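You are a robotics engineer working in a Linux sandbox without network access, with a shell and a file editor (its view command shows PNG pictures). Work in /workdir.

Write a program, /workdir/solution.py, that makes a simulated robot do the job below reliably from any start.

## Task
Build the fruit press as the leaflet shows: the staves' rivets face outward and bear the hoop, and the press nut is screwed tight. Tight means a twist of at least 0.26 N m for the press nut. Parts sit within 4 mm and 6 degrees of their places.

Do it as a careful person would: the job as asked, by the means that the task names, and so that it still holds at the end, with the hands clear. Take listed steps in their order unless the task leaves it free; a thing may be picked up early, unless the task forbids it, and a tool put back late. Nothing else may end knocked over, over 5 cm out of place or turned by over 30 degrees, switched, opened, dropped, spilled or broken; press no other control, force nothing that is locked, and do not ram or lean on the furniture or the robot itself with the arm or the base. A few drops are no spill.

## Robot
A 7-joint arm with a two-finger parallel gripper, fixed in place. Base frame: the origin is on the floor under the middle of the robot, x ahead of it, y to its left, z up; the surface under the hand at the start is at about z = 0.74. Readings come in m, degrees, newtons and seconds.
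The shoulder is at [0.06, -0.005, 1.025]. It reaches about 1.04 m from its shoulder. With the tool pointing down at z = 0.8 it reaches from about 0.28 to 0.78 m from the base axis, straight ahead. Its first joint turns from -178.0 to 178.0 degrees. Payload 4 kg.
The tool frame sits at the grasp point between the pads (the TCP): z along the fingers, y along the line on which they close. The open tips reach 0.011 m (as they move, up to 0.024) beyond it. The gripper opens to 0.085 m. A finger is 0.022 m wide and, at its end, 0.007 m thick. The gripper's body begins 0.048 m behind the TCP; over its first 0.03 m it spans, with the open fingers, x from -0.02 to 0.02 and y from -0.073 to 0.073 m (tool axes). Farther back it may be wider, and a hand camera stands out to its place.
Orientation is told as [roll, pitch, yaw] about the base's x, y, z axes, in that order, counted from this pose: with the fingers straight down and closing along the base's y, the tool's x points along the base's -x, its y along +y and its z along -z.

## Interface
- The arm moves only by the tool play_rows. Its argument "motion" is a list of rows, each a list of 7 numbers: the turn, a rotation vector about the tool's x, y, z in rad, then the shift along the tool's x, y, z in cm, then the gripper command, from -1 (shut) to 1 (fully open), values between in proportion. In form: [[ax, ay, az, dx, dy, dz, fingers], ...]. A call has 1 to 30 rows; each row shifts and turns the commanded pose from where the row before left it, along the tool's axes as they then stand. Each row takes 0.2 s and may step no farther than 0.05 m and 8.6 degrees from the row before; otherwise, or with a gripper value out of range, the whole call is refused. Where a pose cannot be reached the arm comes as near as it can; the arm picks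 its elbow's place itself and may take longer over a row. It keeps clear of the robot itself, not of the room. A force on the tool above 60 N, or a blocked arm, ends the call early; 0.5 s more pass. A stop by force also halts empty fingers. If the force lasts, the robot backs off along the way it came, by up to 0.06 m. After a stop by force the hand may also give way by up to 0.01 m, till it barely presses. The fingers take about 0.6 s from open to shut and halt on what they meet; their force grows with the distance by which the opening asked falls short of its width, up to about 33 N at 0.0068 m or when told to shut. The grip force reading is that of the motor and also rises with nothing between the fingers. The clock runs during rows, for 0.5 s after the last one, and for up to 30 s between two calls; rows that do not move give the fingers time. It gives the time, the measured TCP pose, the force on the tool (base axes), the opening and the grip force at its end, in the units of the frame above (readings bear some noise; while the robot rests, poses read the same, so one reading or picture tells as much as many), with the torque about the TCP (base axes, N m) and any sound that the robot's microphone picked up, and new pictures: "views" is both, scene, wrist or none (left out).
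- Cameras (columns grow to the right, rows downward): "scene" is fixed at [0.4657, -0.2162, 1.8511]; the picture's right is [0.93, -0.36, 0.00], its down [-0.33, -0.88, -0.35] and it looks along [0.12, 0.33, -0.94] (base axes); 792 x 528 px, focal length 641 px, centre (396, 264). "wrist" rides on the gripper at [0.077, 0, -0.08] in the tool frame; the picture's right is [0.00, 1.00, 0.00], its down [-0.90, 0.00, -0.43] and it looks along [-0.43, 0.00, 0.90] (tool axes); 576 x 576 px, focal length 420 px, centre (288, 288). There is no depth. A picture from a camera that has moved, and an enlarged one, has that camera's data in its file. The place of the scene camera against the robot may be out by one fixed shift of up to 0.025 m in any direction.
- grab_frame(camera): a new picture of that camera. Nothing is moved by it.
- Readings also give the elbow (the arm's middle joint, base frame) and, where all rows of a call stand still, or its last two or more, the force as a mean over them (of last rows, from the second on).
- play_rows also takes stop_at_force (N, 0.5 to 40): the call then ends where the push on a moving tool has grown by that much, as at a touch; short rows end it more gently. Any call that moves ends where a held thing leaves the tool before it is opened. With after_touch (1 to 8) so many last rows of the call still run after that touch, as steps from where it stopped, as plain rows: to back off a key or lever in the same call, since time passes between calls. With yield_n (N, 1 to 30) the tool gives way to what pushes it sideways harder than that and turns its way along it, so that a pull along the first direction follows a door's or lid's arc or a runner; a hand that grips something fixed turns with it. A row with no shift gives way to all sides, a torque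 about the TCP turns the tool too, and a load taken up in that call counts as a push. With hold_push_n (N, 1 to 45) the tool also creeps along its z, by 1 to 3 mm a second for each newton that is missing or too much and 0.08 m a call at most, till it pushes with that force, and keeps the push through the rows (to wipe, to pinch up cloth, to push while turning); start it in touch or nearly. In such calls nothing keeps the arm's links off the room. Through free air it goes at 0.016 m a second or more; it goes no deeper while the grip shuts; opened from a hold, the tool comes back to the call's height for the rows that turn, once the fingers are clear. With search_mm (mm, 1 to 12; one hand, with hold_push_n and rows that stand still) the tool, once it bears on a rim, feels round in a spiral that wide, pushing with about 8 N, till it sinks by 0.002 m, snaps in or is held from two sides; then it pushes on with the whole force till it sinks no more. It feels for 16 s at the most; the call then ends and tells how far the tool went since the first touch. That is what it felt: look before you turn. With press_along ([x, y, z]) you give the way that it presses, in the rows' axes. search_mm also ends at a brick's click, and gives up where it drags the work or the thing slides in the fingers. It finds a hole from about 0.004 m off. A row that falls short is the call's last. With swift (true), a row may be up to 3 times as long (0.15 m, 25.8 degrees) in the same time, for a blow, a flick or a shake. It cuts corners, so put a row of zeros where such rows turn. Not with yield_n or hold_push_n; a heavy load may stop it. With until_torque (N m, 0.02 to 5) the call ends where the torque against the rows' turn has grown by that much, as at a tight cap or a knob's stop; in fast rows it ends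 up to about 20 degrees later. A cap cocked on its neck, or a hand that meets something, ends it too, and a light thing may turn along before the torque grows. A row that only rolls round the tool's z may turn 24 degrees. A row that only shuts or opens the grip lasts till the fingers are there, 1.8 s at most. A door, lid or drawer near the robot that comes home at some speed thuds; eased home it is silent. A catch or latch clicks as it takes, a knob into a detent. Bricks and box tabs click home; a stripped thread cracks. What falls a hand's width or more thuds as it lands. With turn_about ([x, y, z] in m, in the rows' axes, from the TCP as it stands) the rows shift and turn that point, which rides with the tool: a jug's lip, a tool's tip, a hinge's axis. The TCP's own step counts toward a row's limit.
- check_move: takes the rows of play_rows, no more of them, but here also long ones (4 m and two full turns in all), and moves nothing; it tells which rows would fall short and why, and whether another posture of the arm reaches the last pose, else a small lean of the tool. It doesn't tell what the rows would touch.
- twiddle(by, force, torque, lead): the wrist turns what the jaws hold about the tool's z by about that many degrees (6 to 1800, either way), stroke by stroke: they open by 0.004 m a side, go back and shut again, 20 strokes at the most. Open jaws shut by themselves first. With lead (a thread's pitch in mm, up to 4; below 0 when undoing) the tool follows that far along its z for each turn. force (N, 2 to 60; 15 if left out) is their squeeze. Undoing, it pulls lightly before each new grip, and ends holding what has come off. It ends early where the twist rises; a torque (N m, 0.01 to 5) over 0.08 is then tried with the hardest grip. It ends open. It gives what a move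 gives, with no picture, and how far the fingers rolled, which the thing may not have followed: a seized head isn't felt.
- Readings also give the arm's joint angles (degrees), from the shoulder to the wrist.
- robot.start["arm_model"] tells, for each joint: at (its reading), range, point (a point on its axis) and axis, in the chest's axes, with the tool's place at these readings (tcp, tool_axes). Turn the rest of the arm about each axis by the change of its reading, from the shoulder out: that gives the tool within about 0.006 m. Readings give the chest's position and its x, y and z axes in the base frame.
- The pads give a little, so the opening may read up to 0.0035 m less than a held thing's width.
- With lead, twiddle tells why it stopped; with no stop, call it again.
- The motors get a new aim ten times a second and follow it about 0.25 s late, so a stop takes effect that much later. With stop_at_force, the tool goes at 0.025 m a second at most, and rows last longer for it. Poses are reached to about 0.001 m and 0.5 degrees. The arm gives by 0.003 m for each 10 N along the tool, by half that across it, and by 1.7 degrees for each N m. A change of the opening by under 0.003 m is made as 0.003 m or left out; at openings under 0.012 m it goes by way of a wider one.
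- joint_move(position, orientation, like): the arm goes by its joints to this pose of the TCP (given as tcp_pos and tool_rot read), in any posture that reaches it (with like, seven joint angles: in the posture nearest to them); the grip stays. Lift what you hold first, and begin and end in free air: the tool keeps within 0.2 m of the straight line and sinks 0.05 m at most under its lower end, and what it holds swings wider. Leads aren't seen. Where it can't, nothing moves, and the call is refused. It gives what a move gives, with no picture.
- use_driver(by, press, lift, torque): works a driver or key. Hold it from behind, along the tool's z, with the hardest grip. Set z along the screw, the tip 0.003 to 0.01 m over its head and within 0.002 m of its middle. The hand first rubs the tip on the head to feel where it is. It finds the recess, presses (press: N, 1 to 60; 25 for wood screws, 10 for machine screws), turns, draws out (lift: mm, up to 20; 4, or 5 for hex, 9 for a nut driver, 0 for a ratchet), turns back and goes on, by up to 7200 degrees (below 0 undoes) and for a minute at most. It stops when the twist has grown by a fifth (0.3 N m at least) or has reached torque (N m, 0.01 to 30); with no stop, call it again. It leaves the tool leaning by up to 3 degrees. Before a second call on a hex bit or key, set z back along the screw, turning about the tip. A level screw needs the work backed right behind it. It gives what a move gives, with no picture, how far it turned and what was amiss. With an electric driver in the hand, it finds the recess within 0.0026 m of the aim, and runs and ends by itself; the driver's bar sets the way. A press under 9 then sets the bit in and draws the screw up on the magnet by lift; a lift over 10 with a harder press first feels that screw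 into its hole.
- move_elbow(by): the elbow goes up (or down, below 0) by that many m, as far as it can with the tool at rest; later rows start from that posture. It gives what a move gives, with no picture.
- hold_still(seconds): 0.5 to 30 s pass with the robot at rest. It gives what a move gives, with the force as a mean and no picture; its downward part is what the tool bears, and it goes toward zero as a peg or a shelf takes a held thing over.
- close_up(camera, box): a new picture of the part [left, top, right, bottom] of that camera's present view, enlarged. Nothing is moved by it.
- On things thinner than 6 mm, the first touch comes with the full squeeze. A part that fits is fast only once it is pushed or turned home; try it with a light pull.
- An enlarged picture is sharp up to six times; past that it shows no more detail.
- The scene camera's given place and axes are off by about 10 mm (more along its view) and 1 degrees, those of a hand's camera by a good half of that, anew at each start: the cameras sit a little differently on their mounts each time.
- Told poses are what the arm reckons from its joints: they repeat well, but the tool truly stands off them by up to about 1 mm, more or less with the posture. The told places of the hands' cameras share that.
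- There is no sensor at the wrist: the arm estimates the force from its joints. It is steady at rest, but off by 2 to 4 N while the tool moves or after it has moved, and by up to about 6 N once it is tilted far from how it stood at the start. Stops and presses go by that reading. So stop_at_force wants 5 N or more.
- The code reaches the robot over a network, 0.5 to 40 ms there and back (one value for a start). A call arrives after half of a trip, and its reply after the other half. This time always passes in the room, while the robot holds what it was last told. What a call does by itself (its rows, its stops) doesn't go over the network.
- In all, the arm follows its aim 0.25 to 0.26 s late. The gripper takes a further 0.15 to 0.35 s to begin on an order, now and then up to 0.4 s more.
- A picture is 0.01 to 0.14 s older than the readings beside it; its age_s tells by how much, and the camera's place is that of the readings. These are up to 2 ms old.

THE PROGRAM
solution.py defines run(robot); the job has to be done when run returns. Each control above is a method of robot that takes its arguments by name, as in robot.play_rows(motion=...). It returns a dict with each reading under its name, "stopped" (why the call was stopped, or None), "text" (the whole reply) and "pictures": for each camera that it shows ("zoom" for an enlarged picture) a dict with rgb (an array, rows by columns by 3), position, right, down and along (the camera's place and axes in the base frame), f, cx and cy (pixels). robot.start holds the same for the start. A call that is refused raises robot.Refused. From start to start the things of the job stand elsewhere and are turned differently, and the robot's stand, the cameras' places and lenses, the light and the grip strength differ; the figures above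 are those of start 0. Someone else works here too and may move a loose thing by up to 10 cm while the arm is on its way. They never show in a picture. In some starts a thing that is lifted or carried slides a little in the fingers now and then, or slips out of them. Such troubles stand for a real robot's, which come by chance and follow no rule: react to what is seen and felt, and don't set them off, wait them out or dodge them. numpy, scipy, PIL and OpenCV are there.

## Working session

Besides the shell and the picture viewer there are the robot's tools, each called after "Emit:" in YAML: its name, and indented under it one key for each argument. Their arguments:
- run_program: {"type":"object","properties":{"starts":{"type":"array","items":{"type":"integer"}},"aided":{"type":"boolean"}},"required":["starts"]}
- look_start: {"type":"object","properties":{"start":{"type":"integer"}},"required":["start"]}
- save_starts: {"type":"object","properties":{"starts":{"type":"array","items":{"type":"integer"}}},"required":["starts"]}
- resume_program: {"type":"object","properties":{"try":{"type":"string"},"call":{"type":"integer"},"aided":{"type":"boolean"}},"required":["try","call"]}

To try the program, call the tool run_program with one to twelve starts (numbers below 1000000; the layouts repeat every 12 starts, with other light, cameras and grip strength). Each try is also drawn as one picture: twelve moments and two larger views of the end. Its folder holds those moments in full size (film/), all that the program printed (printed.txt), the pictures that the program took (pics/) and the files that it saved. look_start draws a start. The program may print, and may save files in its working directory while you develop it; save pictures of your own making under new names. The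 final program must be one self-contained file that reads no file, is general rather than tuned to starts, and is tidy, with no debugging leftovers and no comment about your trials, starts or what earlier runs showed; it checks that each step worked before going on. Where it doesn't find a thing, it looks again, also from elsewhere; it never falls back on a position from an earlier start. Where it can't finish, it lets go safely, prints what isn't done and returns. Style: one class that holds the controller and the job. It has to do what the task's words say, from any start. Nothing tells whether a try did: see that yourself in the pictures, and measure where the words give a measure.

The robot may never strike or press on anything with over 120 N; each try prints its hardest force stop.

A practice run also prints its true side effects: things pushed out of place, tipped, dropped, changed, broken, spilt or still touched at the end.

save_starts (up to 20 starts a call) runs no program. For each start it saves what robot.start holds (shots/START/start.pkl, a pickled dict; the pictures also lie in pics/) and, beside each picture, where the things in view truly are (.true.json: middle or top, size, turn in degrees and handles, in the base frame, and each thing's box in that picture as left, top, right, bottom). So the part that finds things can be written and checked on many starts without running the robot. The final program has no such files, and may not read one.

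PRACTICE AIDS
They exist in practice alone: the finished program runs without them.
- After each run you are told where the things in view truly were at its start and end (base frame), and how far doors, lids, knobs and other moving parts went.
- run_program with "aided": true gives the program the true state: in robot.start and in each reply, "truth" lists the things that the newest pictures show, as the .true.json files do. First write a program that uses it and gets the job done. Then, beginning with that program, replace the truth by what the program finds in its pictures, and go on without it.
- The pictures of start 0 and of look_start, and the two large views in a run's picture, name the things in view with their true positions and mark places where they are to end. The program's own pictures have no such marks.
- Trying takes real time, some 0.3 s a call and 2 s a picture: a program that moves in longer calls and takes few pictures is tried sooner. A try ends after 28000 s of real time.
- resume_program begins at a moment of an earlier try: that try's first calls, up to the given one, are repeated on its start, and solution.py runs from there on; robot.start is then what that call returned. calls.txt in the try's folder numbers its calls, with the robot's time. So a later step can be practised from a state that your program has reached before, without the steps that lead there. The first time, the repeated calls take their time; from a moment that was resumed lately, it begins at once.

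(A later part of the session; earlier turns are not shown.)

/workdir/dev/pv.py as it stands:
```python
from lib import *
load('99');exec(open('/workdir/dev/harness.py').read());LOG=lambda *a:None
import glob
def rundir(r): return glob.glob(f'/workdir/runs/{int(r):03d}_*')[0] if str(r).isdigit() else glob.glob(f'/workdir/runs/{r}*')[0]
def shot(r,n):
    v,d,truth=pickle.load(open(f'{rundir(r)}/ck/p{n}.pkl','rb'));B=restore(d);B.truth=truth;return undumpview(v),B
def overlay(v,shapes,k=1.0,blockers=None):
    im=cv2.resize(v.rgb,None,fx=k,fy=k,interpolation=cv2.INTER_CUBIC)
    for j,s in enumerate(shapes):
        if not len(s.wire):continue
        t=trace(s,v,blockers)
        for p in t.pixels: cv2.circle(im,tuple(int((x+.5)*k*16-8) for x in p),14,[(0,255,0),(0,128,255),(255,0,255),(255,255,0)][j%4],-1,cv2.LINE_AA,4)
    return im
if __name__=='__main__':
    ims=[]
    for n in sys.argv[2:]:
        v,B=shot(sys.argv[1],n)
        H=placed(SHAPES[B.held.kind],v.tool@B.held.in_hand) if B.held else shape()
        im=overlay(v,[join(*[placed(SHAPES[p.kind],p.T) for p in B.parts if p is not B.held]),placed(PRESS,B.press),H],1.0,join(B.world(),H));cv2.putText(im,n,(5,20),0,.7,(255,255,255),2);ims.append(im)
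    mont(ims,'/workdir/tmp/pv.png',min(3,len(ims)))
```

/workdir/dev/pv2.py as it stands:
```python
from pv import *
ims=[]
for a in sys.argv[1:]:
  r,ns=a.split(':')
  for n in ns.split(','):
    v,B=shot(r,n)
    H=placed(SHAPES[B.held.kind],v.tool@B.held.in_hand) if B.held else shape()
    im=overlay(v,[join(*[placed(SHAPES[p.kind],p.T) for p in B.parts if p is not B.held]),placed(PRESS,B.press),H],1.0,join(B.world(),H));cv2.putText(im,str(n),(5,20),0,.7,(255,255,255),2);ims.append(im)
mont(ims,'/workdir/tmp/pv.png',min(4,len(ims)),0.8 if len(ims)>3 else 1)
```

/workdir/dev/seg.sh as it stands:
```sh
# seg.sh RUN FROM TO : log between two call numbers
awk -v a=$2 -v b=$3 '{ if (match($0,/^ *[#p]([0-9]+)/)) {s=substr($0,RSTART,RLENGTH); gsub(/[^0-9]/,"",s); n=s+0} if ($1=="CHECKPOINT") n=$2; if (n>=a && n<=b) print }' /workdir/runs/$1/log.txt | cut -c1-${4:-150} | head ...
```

```bash
cd /workdir; sh dev/seg.sh 031_start50 1012 1030 125 22; sh dev/seg.sh 031_start50 385 404 125 22; grep "stock s" runs/031_start50/log.txt | head -1 | cut -c1-1000; ls runs/031_start50/ck | grep -E '^p(10[12][0-9]|39[0-9])\.' | tr '\n' ' '
```

```text
   #1012 r2 stop_a=10 t1481.5 F[0.3, 1.0, -1.2] Mz0.0 w8.9 z0.915  
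  bring 4.0 -> [-0.3, -0.1, 0.2] [0.3, 0.1, 3.5]
   #1013 r11 stop_a=7 t1483.8 F[0.4, 1.2, -0.9] Mz-0.19 w8.9 z0.9137 stopped in row 9: the force on the tool changed by as mu
  bring -7.0 -> [-0.2, -0.3, -0.3] [0.8, 0.2, 2.2]
   #1014 r1  t1484.9 F[0.7, 1.5, -1.5] Mz-0.37 w18.1 z0.9137  
   #1015 r3  t1486.0 F[0.1, 1.2, -3.0] Mz-0.21 w18.1 z0.9335  
   #1016 r2  t1487.0 F[-0.1, 0.0, -2.1] Mz-0.02 w18.1 z0.9808  
  p1018 confirm stave credit 0.55 [-0.0, -0.0, -0.1] [-0.0, 0.0, 0.0] [ 1.9 -5.  -5.  -1.3]
CHECKPOINT 1018  clock 1488.0 real 1798 cpu 175 rss 582 {'play': 1131, 'hold': 147, 'grab': 120, 'clos': 3}
MOVE stave>flat rough c4.5 w44 g7 l35/35 sure False to [160.0, -20.0, -39.7] from [-414.0, -199.6, -54.8]
   #1019 r17  t1509.7 F[1.3, 1.3, -0.4] Mz0.14 w58.1 z0.8313  
  p1021 confirm stave credit 0.52 [0.0, 0.3, 0.0] [-0.0, 0.8, -0.1] [ 0. -5. -5.  0.]
   #1022 r3  t1512.0 F[0.7, 0.1, -1.0] Mz0.07 w58.1 z0.7975  
   #1023 r5 stop_a=8 t1513.5 F[0.2, 0.7, -1.7] Mz-0.11 w58.1 z0.7795  
   #1024 r5 stop_a=6 t1515.0 F[0.8, 0.7, -1.5] Mz0.04 w58.1 z0.7726  
   #1025 r1  t1516.6 F[-7.3, -2.7, 0.9] Mz-0.59 w17.3 z0.772  
   #1026 r7 stop_a=20 t1518.5 F[-0.2, 2.1, -2.6] Mz-0.05 w15.1 z0.7949  
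   #1027 r3  t1519.8 F[0.8, 1.2, -3.5] Mz-0.04 w0.0 z0.8261 stopped in row 3: the held thing left the tool; the commanded pos
TROUBLE 1027 RuntimeError('the stave has slipped out of the fingers')
CHECKPOINT 1027  clock 1519.8 real 1818 cpu 175 rss 582 {'play': 1150, 'hold': 147, 'grab': 121, 'clos': 3}
SEARCH stave 0 [-425.7, -206.8, -1.1]
   #1028 r11  t1522.7 F[0.2, 1.7, -3.3] Mz0.1 w0.0 z0.9307  
   #385 r2  t565.8 F[-0.2, -0.2, -1.5] Mz-0.1 w44.0 z0.8618  
   #386 r5 stop_a=8 t567.3 F[0.3, 0.4, 0.0] Mz0.01 w44.0 z0.8389  
   #387 r4 stop_a=6 t568.6 F[0.2, 0.6, 0.6] Mz0.04 w44.0 z0.8314  
   #388 r1  t570.2 F[0.2, 0.7, 0.6] Mz0.04 w30.0 z0.8318  
   #389 r4 stop_a=20 t571.6 F[-0.3, -0.3, -3.3] Mz-0.27 w30.0 z0.8436  
   #390 r3  t572.7 F[-0.8, -0.8, -2.4] Mz-0.12 w30.0 z0.877  
   #391 r25  t578.4 F[0.5, -0.4, -0.4] Mz-0.18 w30.0 z0.8763  
  p393 hold credit 0.46 [0.0, 1.2, -0.0] [1.5, 0.0, 0.4]
   #394 r1  t580.9 F[0.4, -0.1, -1.2] Mz0.11 w30.0 z0.8956  
  p396 hold credit 0.49 [-0.0, -0.2, 0.0] [0.1, 0.0, 0.5]
   #397 r1  t583.7 F[-0.2, 0.4, -0.6] Mz-0.18 w30.0 z0.8754  
TROUBLE 397 RuntimeError('the stave has slid too far in the fingers')
CHECKPOINT 397  clock 583.7 real 860 cpu 82 rss 582 {'play': 441, 'hold': 66, 'grab': 57, 'clos': 3}
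REFUGE flat [160.0, -40.0, 0.1]
   #398 r30  t591.0 F[0.3, 0.9, -0.9] Mz-0.2 w30.0 z0.9966  
   #399 r8  t593.2 F[0.9, 0.6, 0.0] Mz-0.02 w30.0 z0.8803  
   #400 r2 stop_a=8 t594.5 F[0.3, 0.6, -0.9] Mz-0.07 w30.0 z0.8734 stopped in row 2: the force on the tool changed by as much
  bring 30.0 -> [0.2, -0.1, -0.0] [0.2, -0.3, 37.9]
   #401 r7 stop_a=8 t595.6 F[-0.1, 0.8, -0.5] Mz-0.07 w30.0 z0.8726 stopped in row 3: the force on the tool changed by as muc
  bring 6.0 -> [0.1, -0.1, -0.0] [0.4, -0.4, 37.1]
   #402 r30 stop_a=5 t597.0 F[0.0, 0.4, -0.9] Mz0.0 w30.0 z0.8725 stopped in row 4: the force on the tool changed by as much 
  bring -7.0 -> [0.1, -0.1, -0.0] [-0.0, -0.4, 37.0]
  stock s78 22 views; new [('block', 0.83, [-219, -109, -40], 1, 0), ('thrus', 0.82, [512, -100, -63], 1, 0), ('block', 0.81, [-13, -203, -58], 1, 0), ('stave', 0.78, [-146, -31, -49], 0, 0), ('plate', 0.77, [245, -125, -42], 1, 0), ('press', 0.75, [484, 81, -54], 1, 0), ('drain', 0.75, [-395, 52, -16], 1, 0), ('stave', 0.73, [-283, -123, -49], 0, 0), ('stave', 0.73, [-445, -117, -14], 1, 0), ('stave', 0.73, [-387, -101, -49], 0, 0), ('washe', 0.72, [378, -75, -48], 1, 0), ('stave', 0.71, [-413, -192, -54], 0, 0), ('stave', 0.7, [-323, -152, -51], 0, 0), ('stave', 0.68, [-357, 160, -54], 0, 0), ('stave', 0.64, [-281, 220, -61], 0, 0), ('hoop', 0.63, [268, 72, -49], 1, 0), ('stave', 0.63, [-149, 193, -52], 1, 0), ('stave', 0.42, [-414, -200, -55], 0, 0)] lacking {}
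p1018.pkl p1021.pkl p393.pkl p396.pkl 
```

```bash
cd /workdir/dev; python3 pv2.py 031_start50:393,396,1021
```

```text
(no output)
```

View /workdir/tmp/pv.png

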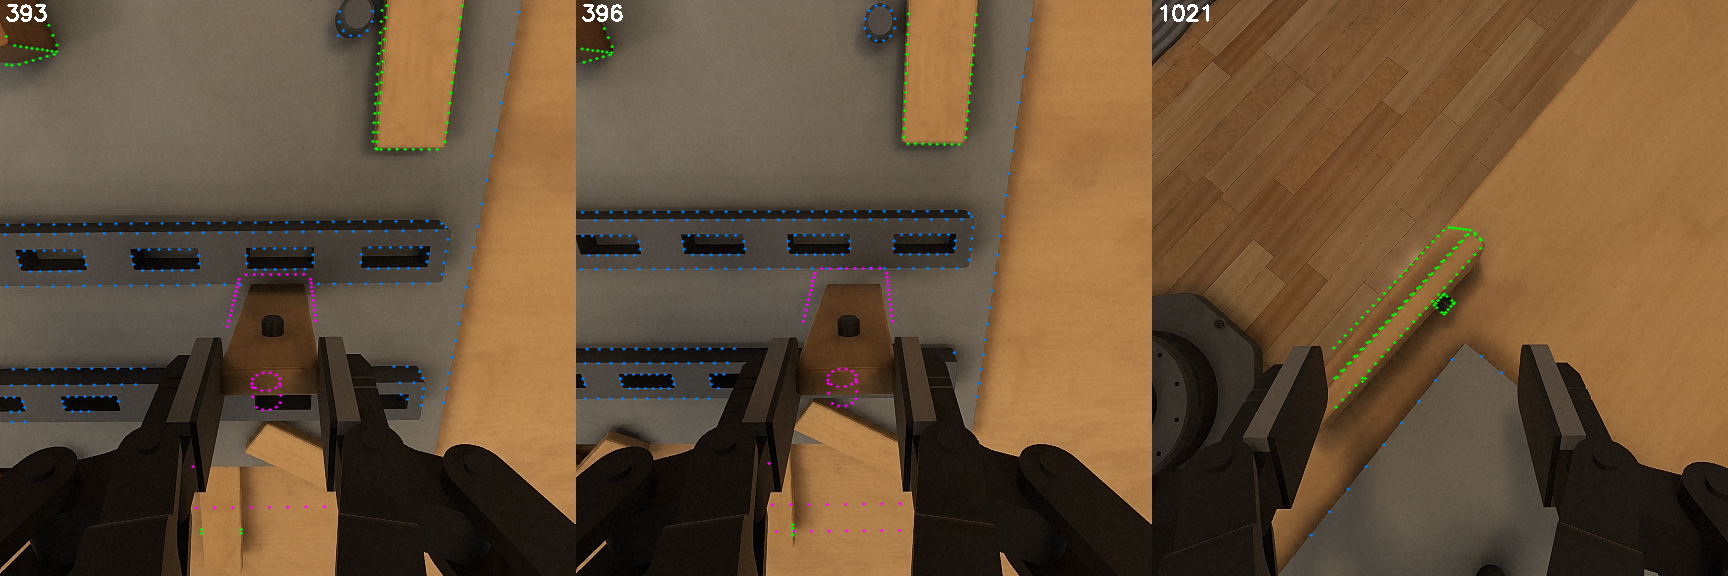

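```bash
cd /workdir && wc -l src/* && cat src/36_parts*
```

```text
    92 src/10_math.py
   104 src/20_shapes.py
   159 src/25_things.py
   205 src/30_vision.py
   128 src/32_search.py
    22 src/34_find.py
   391 src/36_parts.py
    96 src/40_arm.py
   257 src/45_grasps.py
   354 src/50_class.py
   314 src/55_plan.py
   297 src/60_act.py
   119 src/70_job.py
  2538 total


def board_tint(views, press):
    """The log colour of the bare grey board."""
    spots = apply(press, [(x, y, BOARD) for x in steps(0.42, 0.02) for y in steps(0.14, 0.02) if np.hypot(x, y) > 0.13])
    seen = [(view, project(view, spots)[0]) for view in views]
    return np.median(np.concatenate([sample(view.light, pixels[in_sight(view, pixels)]) for view, pixels in seen]), 0)


def in_sight(view, pixels, margin=2):
    return within(view, pixels, margin) & (sample(hand_mask(view), pixels) > 0)


def showing(views, point, most=12):
    """The views that have the point in sight, the sharpest first."""
    scales = []
    for view in views:
        pixel, depth = project(view, point[None])
        scales.append((view.f / depth * in_sight(view, pixel, 10))[0])
    return [views[k] for k in np.argsort(scales)[::-1][:most] if scales[k] > 0]


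def finish_mask(view, finish):
    """Where a view shows this finish."""
    if finish not in view.maps:
        red, green, blue = np.moveaxis(cv2.GaussianBlur(view.light, (0, 0), 0.8) - view.grey, 2, 0)
        warm, yellow = red - green, green - blue
        if finish == 'dotted':
            grey = view.light.mean(2)
            size = int(view.f * 0.017) // 2 * 2 + 1
            strokes = [np.ones((1, size)), np.ones((size, 1)), np.eye(size - 2), np.eye(size - 2)[::-1]]
            pit = np.min([cv2.morphologyEx(grey, cv2.MORPH_BLACKHAT, k.astype(np.uint8)) for k in strokes], 0)
            dots = (pit > 0.1) & (pit >= cv2.dilate(pit, np.ones((3, 3), np.uint8))) & (warm < 0.36)
            mask = cv2.boxFilter(dots.astype(np.float32), -1, (3 * size, 3 * size), normalize=False) > 2.5
        else:
            mask = {'pale wood': (warm > 0.12) & (warm < 0.45) & (yellow > 0.17) & (green > -1.15),
                    'brown wood': (warm > 0.24) & (warm < 0.56) & (yellow > 0.14) & (green < -0.1),
                    'wood': (warm > 0.1) & (yellow > 0.1), 'red': warm > 0.44,
                    'iron': (np.abs(warm) < 0.17) & (np.abs(yellow) < 0.17) & (green < -0.3),
                    'brass': (warm > 0.06) & (warm < 0.36) & (yellow > 0.22)}[finish]
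        view.maps[finish] = mask.astype(np.uint8)
    return view.maps[finish]


def likeness(finish, views, points, blockers=None, trust=0.0):
    """For each row of points, the share of their sightings that show this finish."""
    total, count = np.full(len(points), float(trust)), np.full(len(points), 1e-3 + trust)
    for view in views:
        rows = np.flatnonzero(within(view, project(view, points.mean(1))[0], -60))
        pixels = project(view, points[rows])[0]
        seen = in_sight(view, pixels)
        if blockers is not None:
            seen[seen] = ~hidden(points[rows][seen], view.eye[:3, 3], blockers)
        total[rows] += (sample(finish_mask(view, finish), pixels) * seen).sum(1)
        count[rows] += seen.sum(1)
    return total / count


def segments(view, press):
    """The straight edges of a view that lie over the table: the rays to their ends and the normals of their planes."""
    if 'segments' not in view.maps:
        detector = cv2.createLineSegmentDetector(cv2.LSD_REFINE_STD, 0.8, 0.6, 1.0)
        found = detector.detect(np.ascontiguousarray(view.rgb[..., 0]))[0]
        ends = np.zeros((0, 2, 2)) if found is None else found.reshape(-1, 2, 2).astype(float)
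        middles, along = ends.mean(1), ends[:, 1] - ends[:, 0]
        spots = on_level(view, middles, press[2, 3] + BOARD)
        length = np.linalg.norm(along, axis=1) * project(view, spots)[1] / view.f
        local = apply(inv(press), spots)
        keep = (length > 0.013) & (sample(hand_mask(view), middles) > 0)
        keep &= (np.abs(local[:, :2] - (0, 0.07)) < (0.75, 0.36)).all(1)
        across = unit(along[:, ::-1] * (1, -1)) * 2.5
        sides = sample(view.light, np.stack([middles + across, middles - across]))
        keep &= (sides[..., 0] - sides[..., 2]).max(0) > 0.35
        ends = rays(view, ends[keep])
        view.maps['segments'] = ends, unit(np.cross(ends[:, 0], ends[:, 1]))
    return view.maps['segments']


def crossings(a, b, press):
    """The lines in space, as pairs of ends, that an edge of the view a and one of the view b may both show."""
    (ends_a, planes_a), (ends_b, planes_b) = segments(a, press), segments(b, press)
    from_a, from_b = a.eye[:3, 3], b.eye[:3, 3]
    depths = (planes_b @ (from_b - from_a)) / (ends_a @ planes_b.T + 1e-12)
    heights = from_a[2] + depths * ends_a[..., 2:] - press[2, 3]
    fine = ((heights > TABLE - 12 * MM) & (heights < 0.1)).all(1) & (np.abs(planes_a @ planes_b.T) < 0.96)
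    i, j = np.nonzero(fine)
    line = from_a + depths[i, :, j][..., None] * ends_a[i]
    other_depths = (planes_a[i] @ (from_a - from_b))[:, None] / (dot(ends_b[j], planes_a[i, None]) + 1e-12)
    other = from_b + ends_b[j] * other_depths[..., None]
    length, way = np.linalg.norm(line[:, 1] - line[:, 0], axis=1), unit(line[:, 1] - line[:, 0])
    low, high = np.sort(dot(other - line[:, :1], way[:, None]), 1).T
    shared, whole = np.minimum(high, length) - np.maximum(low, 0), np.maximum(high, length) - np.minimum(low, 0)
    keep = (shared > 0.014) & (shared > 0.55 * whole) & (whole < 0.12)
    span = np.c_[np.minimum(low, 0), np.maximum(high, length)]
    return (line[:, :1] + span[..., None] * way[:, None])[keep]


def mean_support(views, points, tangents, tolerance, facing=None):
    """Edge support over all views for each row of points; facing(eye) tells which of them can be seen from there."""
    total, count = np.zeros(len(points)), np.full(len(points), 0.8 * points.shape[1])
    for view in views:
        rows = np.flatnonzero(within(view, project(view, points.mean(1))[0], -30))
        if len(rows):
            value, seen = support(view, points[rows], tangents[rows], tolerance)
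            weight = seen if facing is None else seen * facing(view.eye[:3, 3], rows)
            total[rows] += (value * weight).sum(1)
            count[rows] += weight.sum(1)
    return total / count


def lines_in_space(views, press, known, most):
    """The best supported straight edges that are not those of the known shapes."""
    pairs = itertools.combinations(views, 2)
    lines = np.concatenate([np.zeros((0, 2, 3))] + [crossings(a, b, press) for a, b in pairs])
    if not len(lines):
        return []
    way, length = unit(lines[:, 1] - lines[:, 0]), np.linalg.norm(lines[:, 1] - lines[:, 0], axis=1)
    points = lines[:, :1] + (lines[:, 1:] - lines[:, :1]) * np.linspace(0.08, 0.92, 5)[:, None]
    apart_from_known = cKDTree(known.cloud).query(points, distance_upper_bound=4.5 * MM)[0]
    keep = np.isinf(apart_from_known).mean(1) > 0.3
    lines, way, length, points = lines[keep], way[keep], length[keep], points[keep]
    worth = mean_support(views, points, np.broadcast_to(way[:, None], points.shape), 0.8 * MM)
    worth = worth * (worth > 0.17) * np.sqrt(length)
    chosen = []
    while len(chosen) < most and len(worth) and worth.max() > 0:
        k = np.argmax(worth)
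        chosen.append(lines[k])
        offset = lines - lines[k].mean(0)
        along = offset @ way[k]
        beside = np.linalg.norm(offset - along[..., None] * way[k], axis=2).max(1)
        worth[(beside < 4 * MM) & (np.abs(along.mean(1)) < 0.5 * length[k] + 0.25 * length)] = 0
    return chosen


def box_support(views, centres, axes, half, tolerance):
    """Edge support of many boxes of one size; the rows of axes are each box's own axes."""
    spots, ways, faces = [], [], []
    for k, i, j in itertools.product(range(3), (-1, 1), (-1, 1)):
        n1, n2 = i * np.eye(3)[(k + 1) % 3], j * np.eye(3)[(k + 2) % 3]
        count = int(np.clip(round(half[k] / 0.011), 1, 4))
        for along in (np.arange(count) + 0.5) / count * 2 - 1:
            spots.append((n1 + n2) * (half - 0.4 * MM) + np.eye(3)[k] * half * along)
            ways.append(np.eye(3)[k])
            faces.append((n1, n2))
    spots, faces = np.array(spots), np.array(faces)

    def facing(eye, rows):
        look = unit((axes[rows] @ (eye - centres[rows])[..., None])[..., 0])
        return np.maximum(look @ faces[:, 0].T, look @ faces[:, 1].T) > 0.15

    return mean_support(views, centres[:, None] + spots @ axes, np.array(ways) @ axes, tolerance, facing)


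def boxes_on(line, half, edges, press):
    """Centres and axes of the boxes above the ground that have the line in an edge along one of the given axes."""
    way, length = unit(line[1] - line[0]), np.linalg.norm(line[1] - line[0])
    level = unit(np.cross(way, Z if abs(way[2]) < 0.9 else X))
    centres, axes = [np.zeros((0, 3))], [np.zeros((0, 3, 3))]
    for k in edges:
        spare = 2 * half[k] - length
        if -8 * MM < spare < 1.45 * half[k]:
            slides = np.linspace(-spare / 2, spare / 2, 1 if spare < 5 * MM else 2 if spare < 12 * MM else 4)
            roll, hand, slide = (g.reshape(-1, 1) for g in np.meshgrid(np.arange(24) * np.pi / 12, (-1, 1), slides))
            first = level * np.cos(roll) + np.cross(way, level) * np.sin(roll)
            second = np.cross(way, first)
            centres.append(line.mean(0) + way * slide + first * half[(k + 1) % 3] + hand * second * half[(k + 2) % 3])
            axes.append(np.roll(np.stack([np.broadcast_to(way, first.shape), first, second], 1), k, 1))
    centres, axes = np.concatenate(centres), np.concatenate(axes)
    tips = centres[:, None] + (np.array(list(itertools.product((-1, 1), repeat=3))) * half) @ axes
    lowest = np.where(apply(inv(press), tips)[..., 1] > TABLE_FRONT, tips[..., 2] - press[2, 3] - TABLE, 0).min(1)
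    keep = (lowest > -5 * MM) & (lowest < 0.085) & (centres[:, 2] > ground(press, centres))
    return centres[keep], axes[keep]


def peaks(places, scores, radius, most):
    """Indices of the best scores, no two of them from places nearer than the radius, and not too many from one spot."""
    scores, chosen = scores.copy(), []
    while len(chosen) < most and len(scores) and scores.max() > 0:
        chosen.append(np.argmax(scores))
        away = np.linalg.norm(places - places[chosen[-1]], axis=1)
        scores *= (away >= radius) * np.where(away < 0.035, 0.88, 1.0)
    return chosen


def box_guesses(kind, lines, views, press, most):
    """Likely poses of staves or blocks along the lines."""
    half = SHAPES[kind].boxes[0, 12:] + 0.7 * MM
    options = [boxes_on(line, half, (2,) if kind == 'stave' else (0, 1, 2), press) for line in lines]
    centres, axes = (np.concatenate(column) for column in zip((np.zeros((0, 3)), np.zeros((0, 3, 3))), *options))
    alike = likeness(FINISHES[kind], views, centres[:, None] + CORES[kind] @ axes)
    centres, axes, alike = centres[alike > 0.4], axes[alike > 0.4], alike[alike > 0.4]
    scores = box_support(views, centres, axes, half, 1.0 * MM) * alike
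    return [pose(centres[k], axes[k].T) for k in peaks(centres, scores * (scores > 0.1), 5 * MM, most)]


def climb(s, T, views, blockers, tilt, reach):
    """Improves the pose of a shape by trying many small changes, ever finer."""
    chance = np.random.default_rng(0)
    for share in (1.0, 0.7, 0.45, 0.3, 0.2):
        twists = chance.uniform(-1, 1, (300, 6)) * share * np.array([tilt, tilt, tilt, reach, reach, 1.5 * reach])
        twists[0], twists[1:60, :3] = 0, 0
        T, _ = best_of(s, T, views, twists, max(1.0 * MM, 0.45 * share * reach), blockers)
    return T


def round_guesses(kind, cells, views, press, blockers, most):
    """Likely poses of a round part that stands or lies on one of the cells."""
    s = SHAPES[kind]
    body = shape(wire=s.wire[:len(s.wire) - len(MARKS.get(kind, shape()).wire)], rods=s.rods[:1], drums=s.drums[:2])
    cells = np.c_[cells[:, :2], ground(press, cells)]
    cells = cells[likeness(FINISHES[kind], views, cells[:, None] + CORES[kind][:4] * (1, 1, 0) + 0.012 * Z) > 0.28]
    lying = [turn(Z, k * np.pi / 12) @ turn(Y, np.pi / 2) for k in range(12) if kind == 'drain tube']
    options = []
    for R, extra in itertools.product([np.eye(4)] + lying, (0, 0.008, 0.017)):
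        here = placed(body, R)
        points, tangents, _ = outline(here, 9.0 * Z)
        keep = np.flatnonzero(~hidden(points, 9.0 * Z, here))
        keep = keep[np.linspace(0, len(keep) - 1, 20).astype(int)]
        centres = cells + (extra - apply(R, s.cloud)[:, 2].min()) * Z
        ways = np.broadcast_to(tangents[keep], (len(cells), 20, 3))
        scores = mean_support(views, centres[:, None] + points[keep], ways, 2 * MM)
        best = np.argsort(-scores)[:300]
        scores = scores[best] * likeness(FINISHES[kind], views, centres[best, None] + apply(R, CORES[kind]))
        options += [(scores[k], shift(*centres[best[k]]) @ R) for k in peaks(centres[best], scores, 0.02, most)]
    guesses, tilt = [], min(0.45, 0.013 / np.linalg.norm(body.wire[:, :3], axis=1).max())
    for k in peaks(np.array([T[:3, 3] for _, T in options]), np.array([score for score, _ in options]), 0.012, most):
        T = options[k][1]
        near = showing(views, T[:3, 3], 9)
        if kind != 'press nut':
            T = climb(body, T, near, blockers, tilt, 0.006)
        if kind in MARKS:
            spins = np.c_[np.outer(rad(np.arange(0, 180, 2.5)), T[:3, 2]), np.zeros((72, 3))]
            T, _ = best_of(MARKS[kind], T, near, spins, (2.5 if kind == 'press nut' else 1.2) * MM)
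        if kind == 'press nut':
            T = climb(MARKS[kind], T, near, blockers, 0.2, 0.008) @ shift(z=NUT_BAR)
            rolls = [T @ turn(X, a) @ shift(z=-NUT_BAR) for a in np.arange(24) * np.pi / 12]
            guesses += sorted(rolls, key=lambda T: -rate(body, T, near, twist_grid(), 1.5 * MM)[0])[:3]
        else:
            guesses.append(T)
    return guesses


def body_of(kind):
    """A part as far as it can be fitted without knowing which end of it is which."""
    return SLAT if kind == 'stave' else SHAPES[kind]


def edge_credit(kind, T, views, blockers, trust=0.0):
    """How well the edges in the views bear out a part at this pose, from 0 to 1.

    trust is the credit if none is in sight. Either end of a stave counts for much."""
    here = placed(only(body_of(kind), 'wire', 'rods', 'balls', 'boxes', 'drums'), T)
    pulls = [edge_pulls(here, view, 0.8 * MM, blockers) for view in views]
    points, _, misses, clear = (np.concatenate(column) for column in zip(*pulls))
    values = np.minimum(clear / 0.45, 1) * np.exp(-0.5 * (misses / (0.7 * MM)) ** 2)
    total = (values.sum() + 12 * trust) / (len(values) + 12)
    if kind == 'stave':
        along = (points - T[:3, 3]) @ T[:3, 2]
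        ends = [(values[end].sum() + 5 * total) / (end.sum() + 6) for end in (along > 0.0535, along < -0.0535)]
        total = 0.5 * total + 0.3 * min(ends) + 0.2 * max(ends)
    return total


def credit(kind, T, views, blockers):
    """The same, if the colour is right too."""
    alike = likeness(FINISHES[kind], views, apply(T, CORES[kind])[None], blockers)[0]
    return edge_credit(kind, T, views, blockers) * min(1.0, alike / 0.8)


def neighbours_of(T, views, blockers):
    """Other poses of a stave that share edges with this one: slid along its length, or across by one side."""
    ends = shape(wire=SLAT.wire[np.abs(SLAT.wire[:, 5]) < 0.5], boxes=SLAT.boxes)
    slides = np.c_[np.zeros((61, 3)), np.outer(steps(0.045, 0.0015), T[:3, 2])]
    slid, _ = best_of(ends, T, views, slides, 0.8 * MM, blockers)
    rolls = [slid @ shift(x) @ turn(Z, a) @ shift(-x) for x in (-0.015, 0.015) for a in rad([-14, 14])]
    return [slid, slid @ shift(y=0.007), slid @ shift(y=-0.007)] + rolls


def gap_between(kind, T, solids):
    """From a part to the nearest of the solids; below zero where they overlap."""
    points = apply(T, body_of(kind).cloud)
    far = np.linalg.norm(solids.boxes[:, :3] - T[:3, 3], axis=1) - np.linalg.norm(solids.boxes[:, 12:], axis=1)
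    near = shape(boxes=solids.boxes[far < 0.11], drums=solids.drums)
    return distances(points, near).min()


# The ways round that a stave may be, for all that its outline tells.
FLIPS = [np.eye(4), turn(Z, np.pi), turn(X, np.pi), turn(Y, np.pi)]


def rivet_places(T, beyond=MM, along=0.0):
    return np.array([apply(T @ flip, RIVET + beyond * Y + along * Z) for flip in FLIPS])


def read_rivet(stave, views, known):
    """Adds up what the views show for and against each way round of a stave, and turns its pose the likeliest way.

    A rivet is a dark grey spot between light flanks."""
    spots = np.array([rivet_places(stave.T, MM, along * MM) for along in (0, 9, -9, 13, -13)])
    solids, signs = join(only(known, 'boxes', 'drums'), placed(only(SLAT, 'boxes'), stave.T)), stave.signs.copy()
    for view in views:
        pixels, depth = project(view, spots)
        colours = sample(view.light, pixels) - view.grey
        (red, green, _), flanks = colours[0].T, np.maximum(colours[1:3], colours[3:]).min(0)
        dark = np.minimum((-0.5 - green) / 0.25, (0.2 - red + green) / 0.1)
        distinct = np.clip(np.minimum((flanks[:, 1] - green - 0.25) / 0.35, (flanks[:, 0] + 0.4) / 0.15), 0, 1)
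        seen = in_sight(view, pixels[0]) & ~hidden(spots[0], view.eye[:3, 3], solids, -1.5 * MM)
        signs += seen * np.clip(0.3 / depth[0], 1, 1.5) * np.clip(dark, -1.5, distinct)
    gaps = distances(rivet_places(stave.T, 3 * MM), known)
    best = np.argmax(signs + 0.4 * (np.abs(gaps) < 1.5 * MM) - np.clip(-gaps / MM - 1.5, 0, 1.2) + [0.1, 0, 0, 0])
    stave.T, stave.signs = stave.T @ FLIPS[best], np.clip(signs[np.arange(4) ^ best], -5, 5)
    stave.sure = signs[best] > max(2.5 + stave.signs[1:].max(), -0.5)


def candidate(kind, T, views, known, reaches=(2.5, 1.5, 1.0, 0.8)):
    """A part fitted to the views from the pose T."""
    near = showing(views, T[:3, 3]) or views
    T, _ = fit(body_of(kind), T, near, reaches, known)
    return Record(kind=kind, T=T, views=near, credit=credit(kind, T, near, known), signs=np.zeros(4),
                  sure=kind != 'stave', fitted=False, inspected=False, moves=0, setbacks=0, searches=0)


def guided(kind, T):
    """Whether a part at this pose in the press's frame is in a rack's slot or on the spindle or pegs."""
    guides = {'stave': RACK_SLOTS, 'block': [(0, 32), (0, -32)], 'hoop': np.zeros((0, 2))}.get(kind, [(0, 0)])
    foot = T[:2, 3] - T[:2, 2] * np.sign(T[2, 2]) * 0.047 * (kind == 'stave')
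    return abs(T[2, 2]) > 0.98 and np.linalg.norm(np.array(guides) * MM - foot, axis=1).min(initial=1) < 6 * MM


def detect(views, press, known, wanted, centre, reach, hints=(), least_credit=0.38):
    """The parts that the views show within reach (along, across the board) of the centre.

    known: the shapes that are not looked for; wanted: at most how many of each kind;
    hints: parts as they were last known, which may have moved only a little."""
    middle = apply(inv(press), centre)
    cells = apply(press, [(middle[0] + x, middle[1] + y, 0)
                          for x in steps(reach[0], 0.004) for y in steps(reach[1], 0.004)])
    lines = lines_in_space(views, press, known, 260) if wanted.get('stave') or wanted.get('block') else []
    options, found = [], []
    for hint in hints:
        near = showing(views, hint.T[:3, 3], 8)
        starts = [climb(body_of(hint.kind), shift(z=z) @ hint.T, near, known, 0.2, 0.008) for z in (-0.012, 0, 0.012)]
        options += [candidate(hint.kind, T, views, known) for T in [hint.T] + starts]
    for kind, count in wanted.items():
        if count and kind in ('stave', 'block'):
            guesses = box_guesses(kind, lines, views, press, 24 + 10 * count)
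        else:
            guesses = round_guesses(kind, cells, views, press, known, 5) if count else []
        options += [candidate(kind, T, views, known) for T in guesses]

    def worth(o):
        place, gap = apply(inv(press), o.T[:3, 3]), gap_between(o.kind, o.T, known)
        if (np.abs(place - middle)[:2] > reach).any() or place[1] < TABLE_FRONT or len(o.views) < 2:
            return 0
        if gap < -2.8 * MM and not guided(o.kind, inv(press) @ o.T):
            return 0
        if o.kind in ('stave', 'block') and distances(apply(o.T, CORES[o.kind]), known).mean() < -MM:
            return 0
        lacking = wanted[o.kind] > sum(p.kind == o.kind for p in found)
        return o.credit * lacking * np.interp(gap, (3 * MM, 12 * MM), (1, 0.65))

    while options:
        values = [worth(o) for o in options]
        best = options[int(np.argmax(values))]
        options = [o for o, value in zip(options, values) if value and o is not best]
        for _ in range(2 if best.kind == 'stave' else 0):
            rivals = [candidate('stave', T, views, known) for T in neighbours_of(best.T, best.views, known)]
            best = max([best] + rivals, key=worth)
        if worth(best) < least_credit:
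            break
        found.append(best)
        known = join(known, placed(body_of(best.kind), best.T))
        for o in options:
            if apart(o.T, best.T)[0] < 0.13 and worth(o):
                o.credit = credit(o.kind, o.T, o.views, known)
    for part in found:
        if part.kind == 'stave':
            read_rivet(part, part.views, known)
    return found


def backdrop(views, press):
    """Walls round whatever large thing stands on the table behind the board, such as the leaflet."""
    grid = np.meshgrid(steps(0.8, 0.01), 0.33 + steps(0.15, 0.01), [TABLE], indexing='ij')
    spots, square = apply(press, np.stack(grid, -1)[:, :, 0]), np.ones((3, 3), np.uint8)
    margin = {'borderType': cv2.BORDER_CONSTANT, 'borderValue': 0}
    bare = likeness('pale wood', views, spots.reshape(-1, 1, 3)).reshape(spots.shape[:2]) > 0.4
    taken = cv2.morphologyEx((~bare).astype(np.uint8), cv2.MORPH_CLOSE, square)
    taken = cv2.dilate(cv2.morphologyEx(taken, cv2.MORPH_OPEN, np.ones((11, 9), np.uint8), **margin), square)
    walls, roof = spots[taken > cv2.erode(taken, square, **margin)], spots[::2, ::2][taken[::2, ::2] > 0] + 0.3 * Z
    return shape(cloud=np.concatenate([walls + z * Z for z in np.arange(0.005, 0.31, 0.015)] + [roof]))
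```

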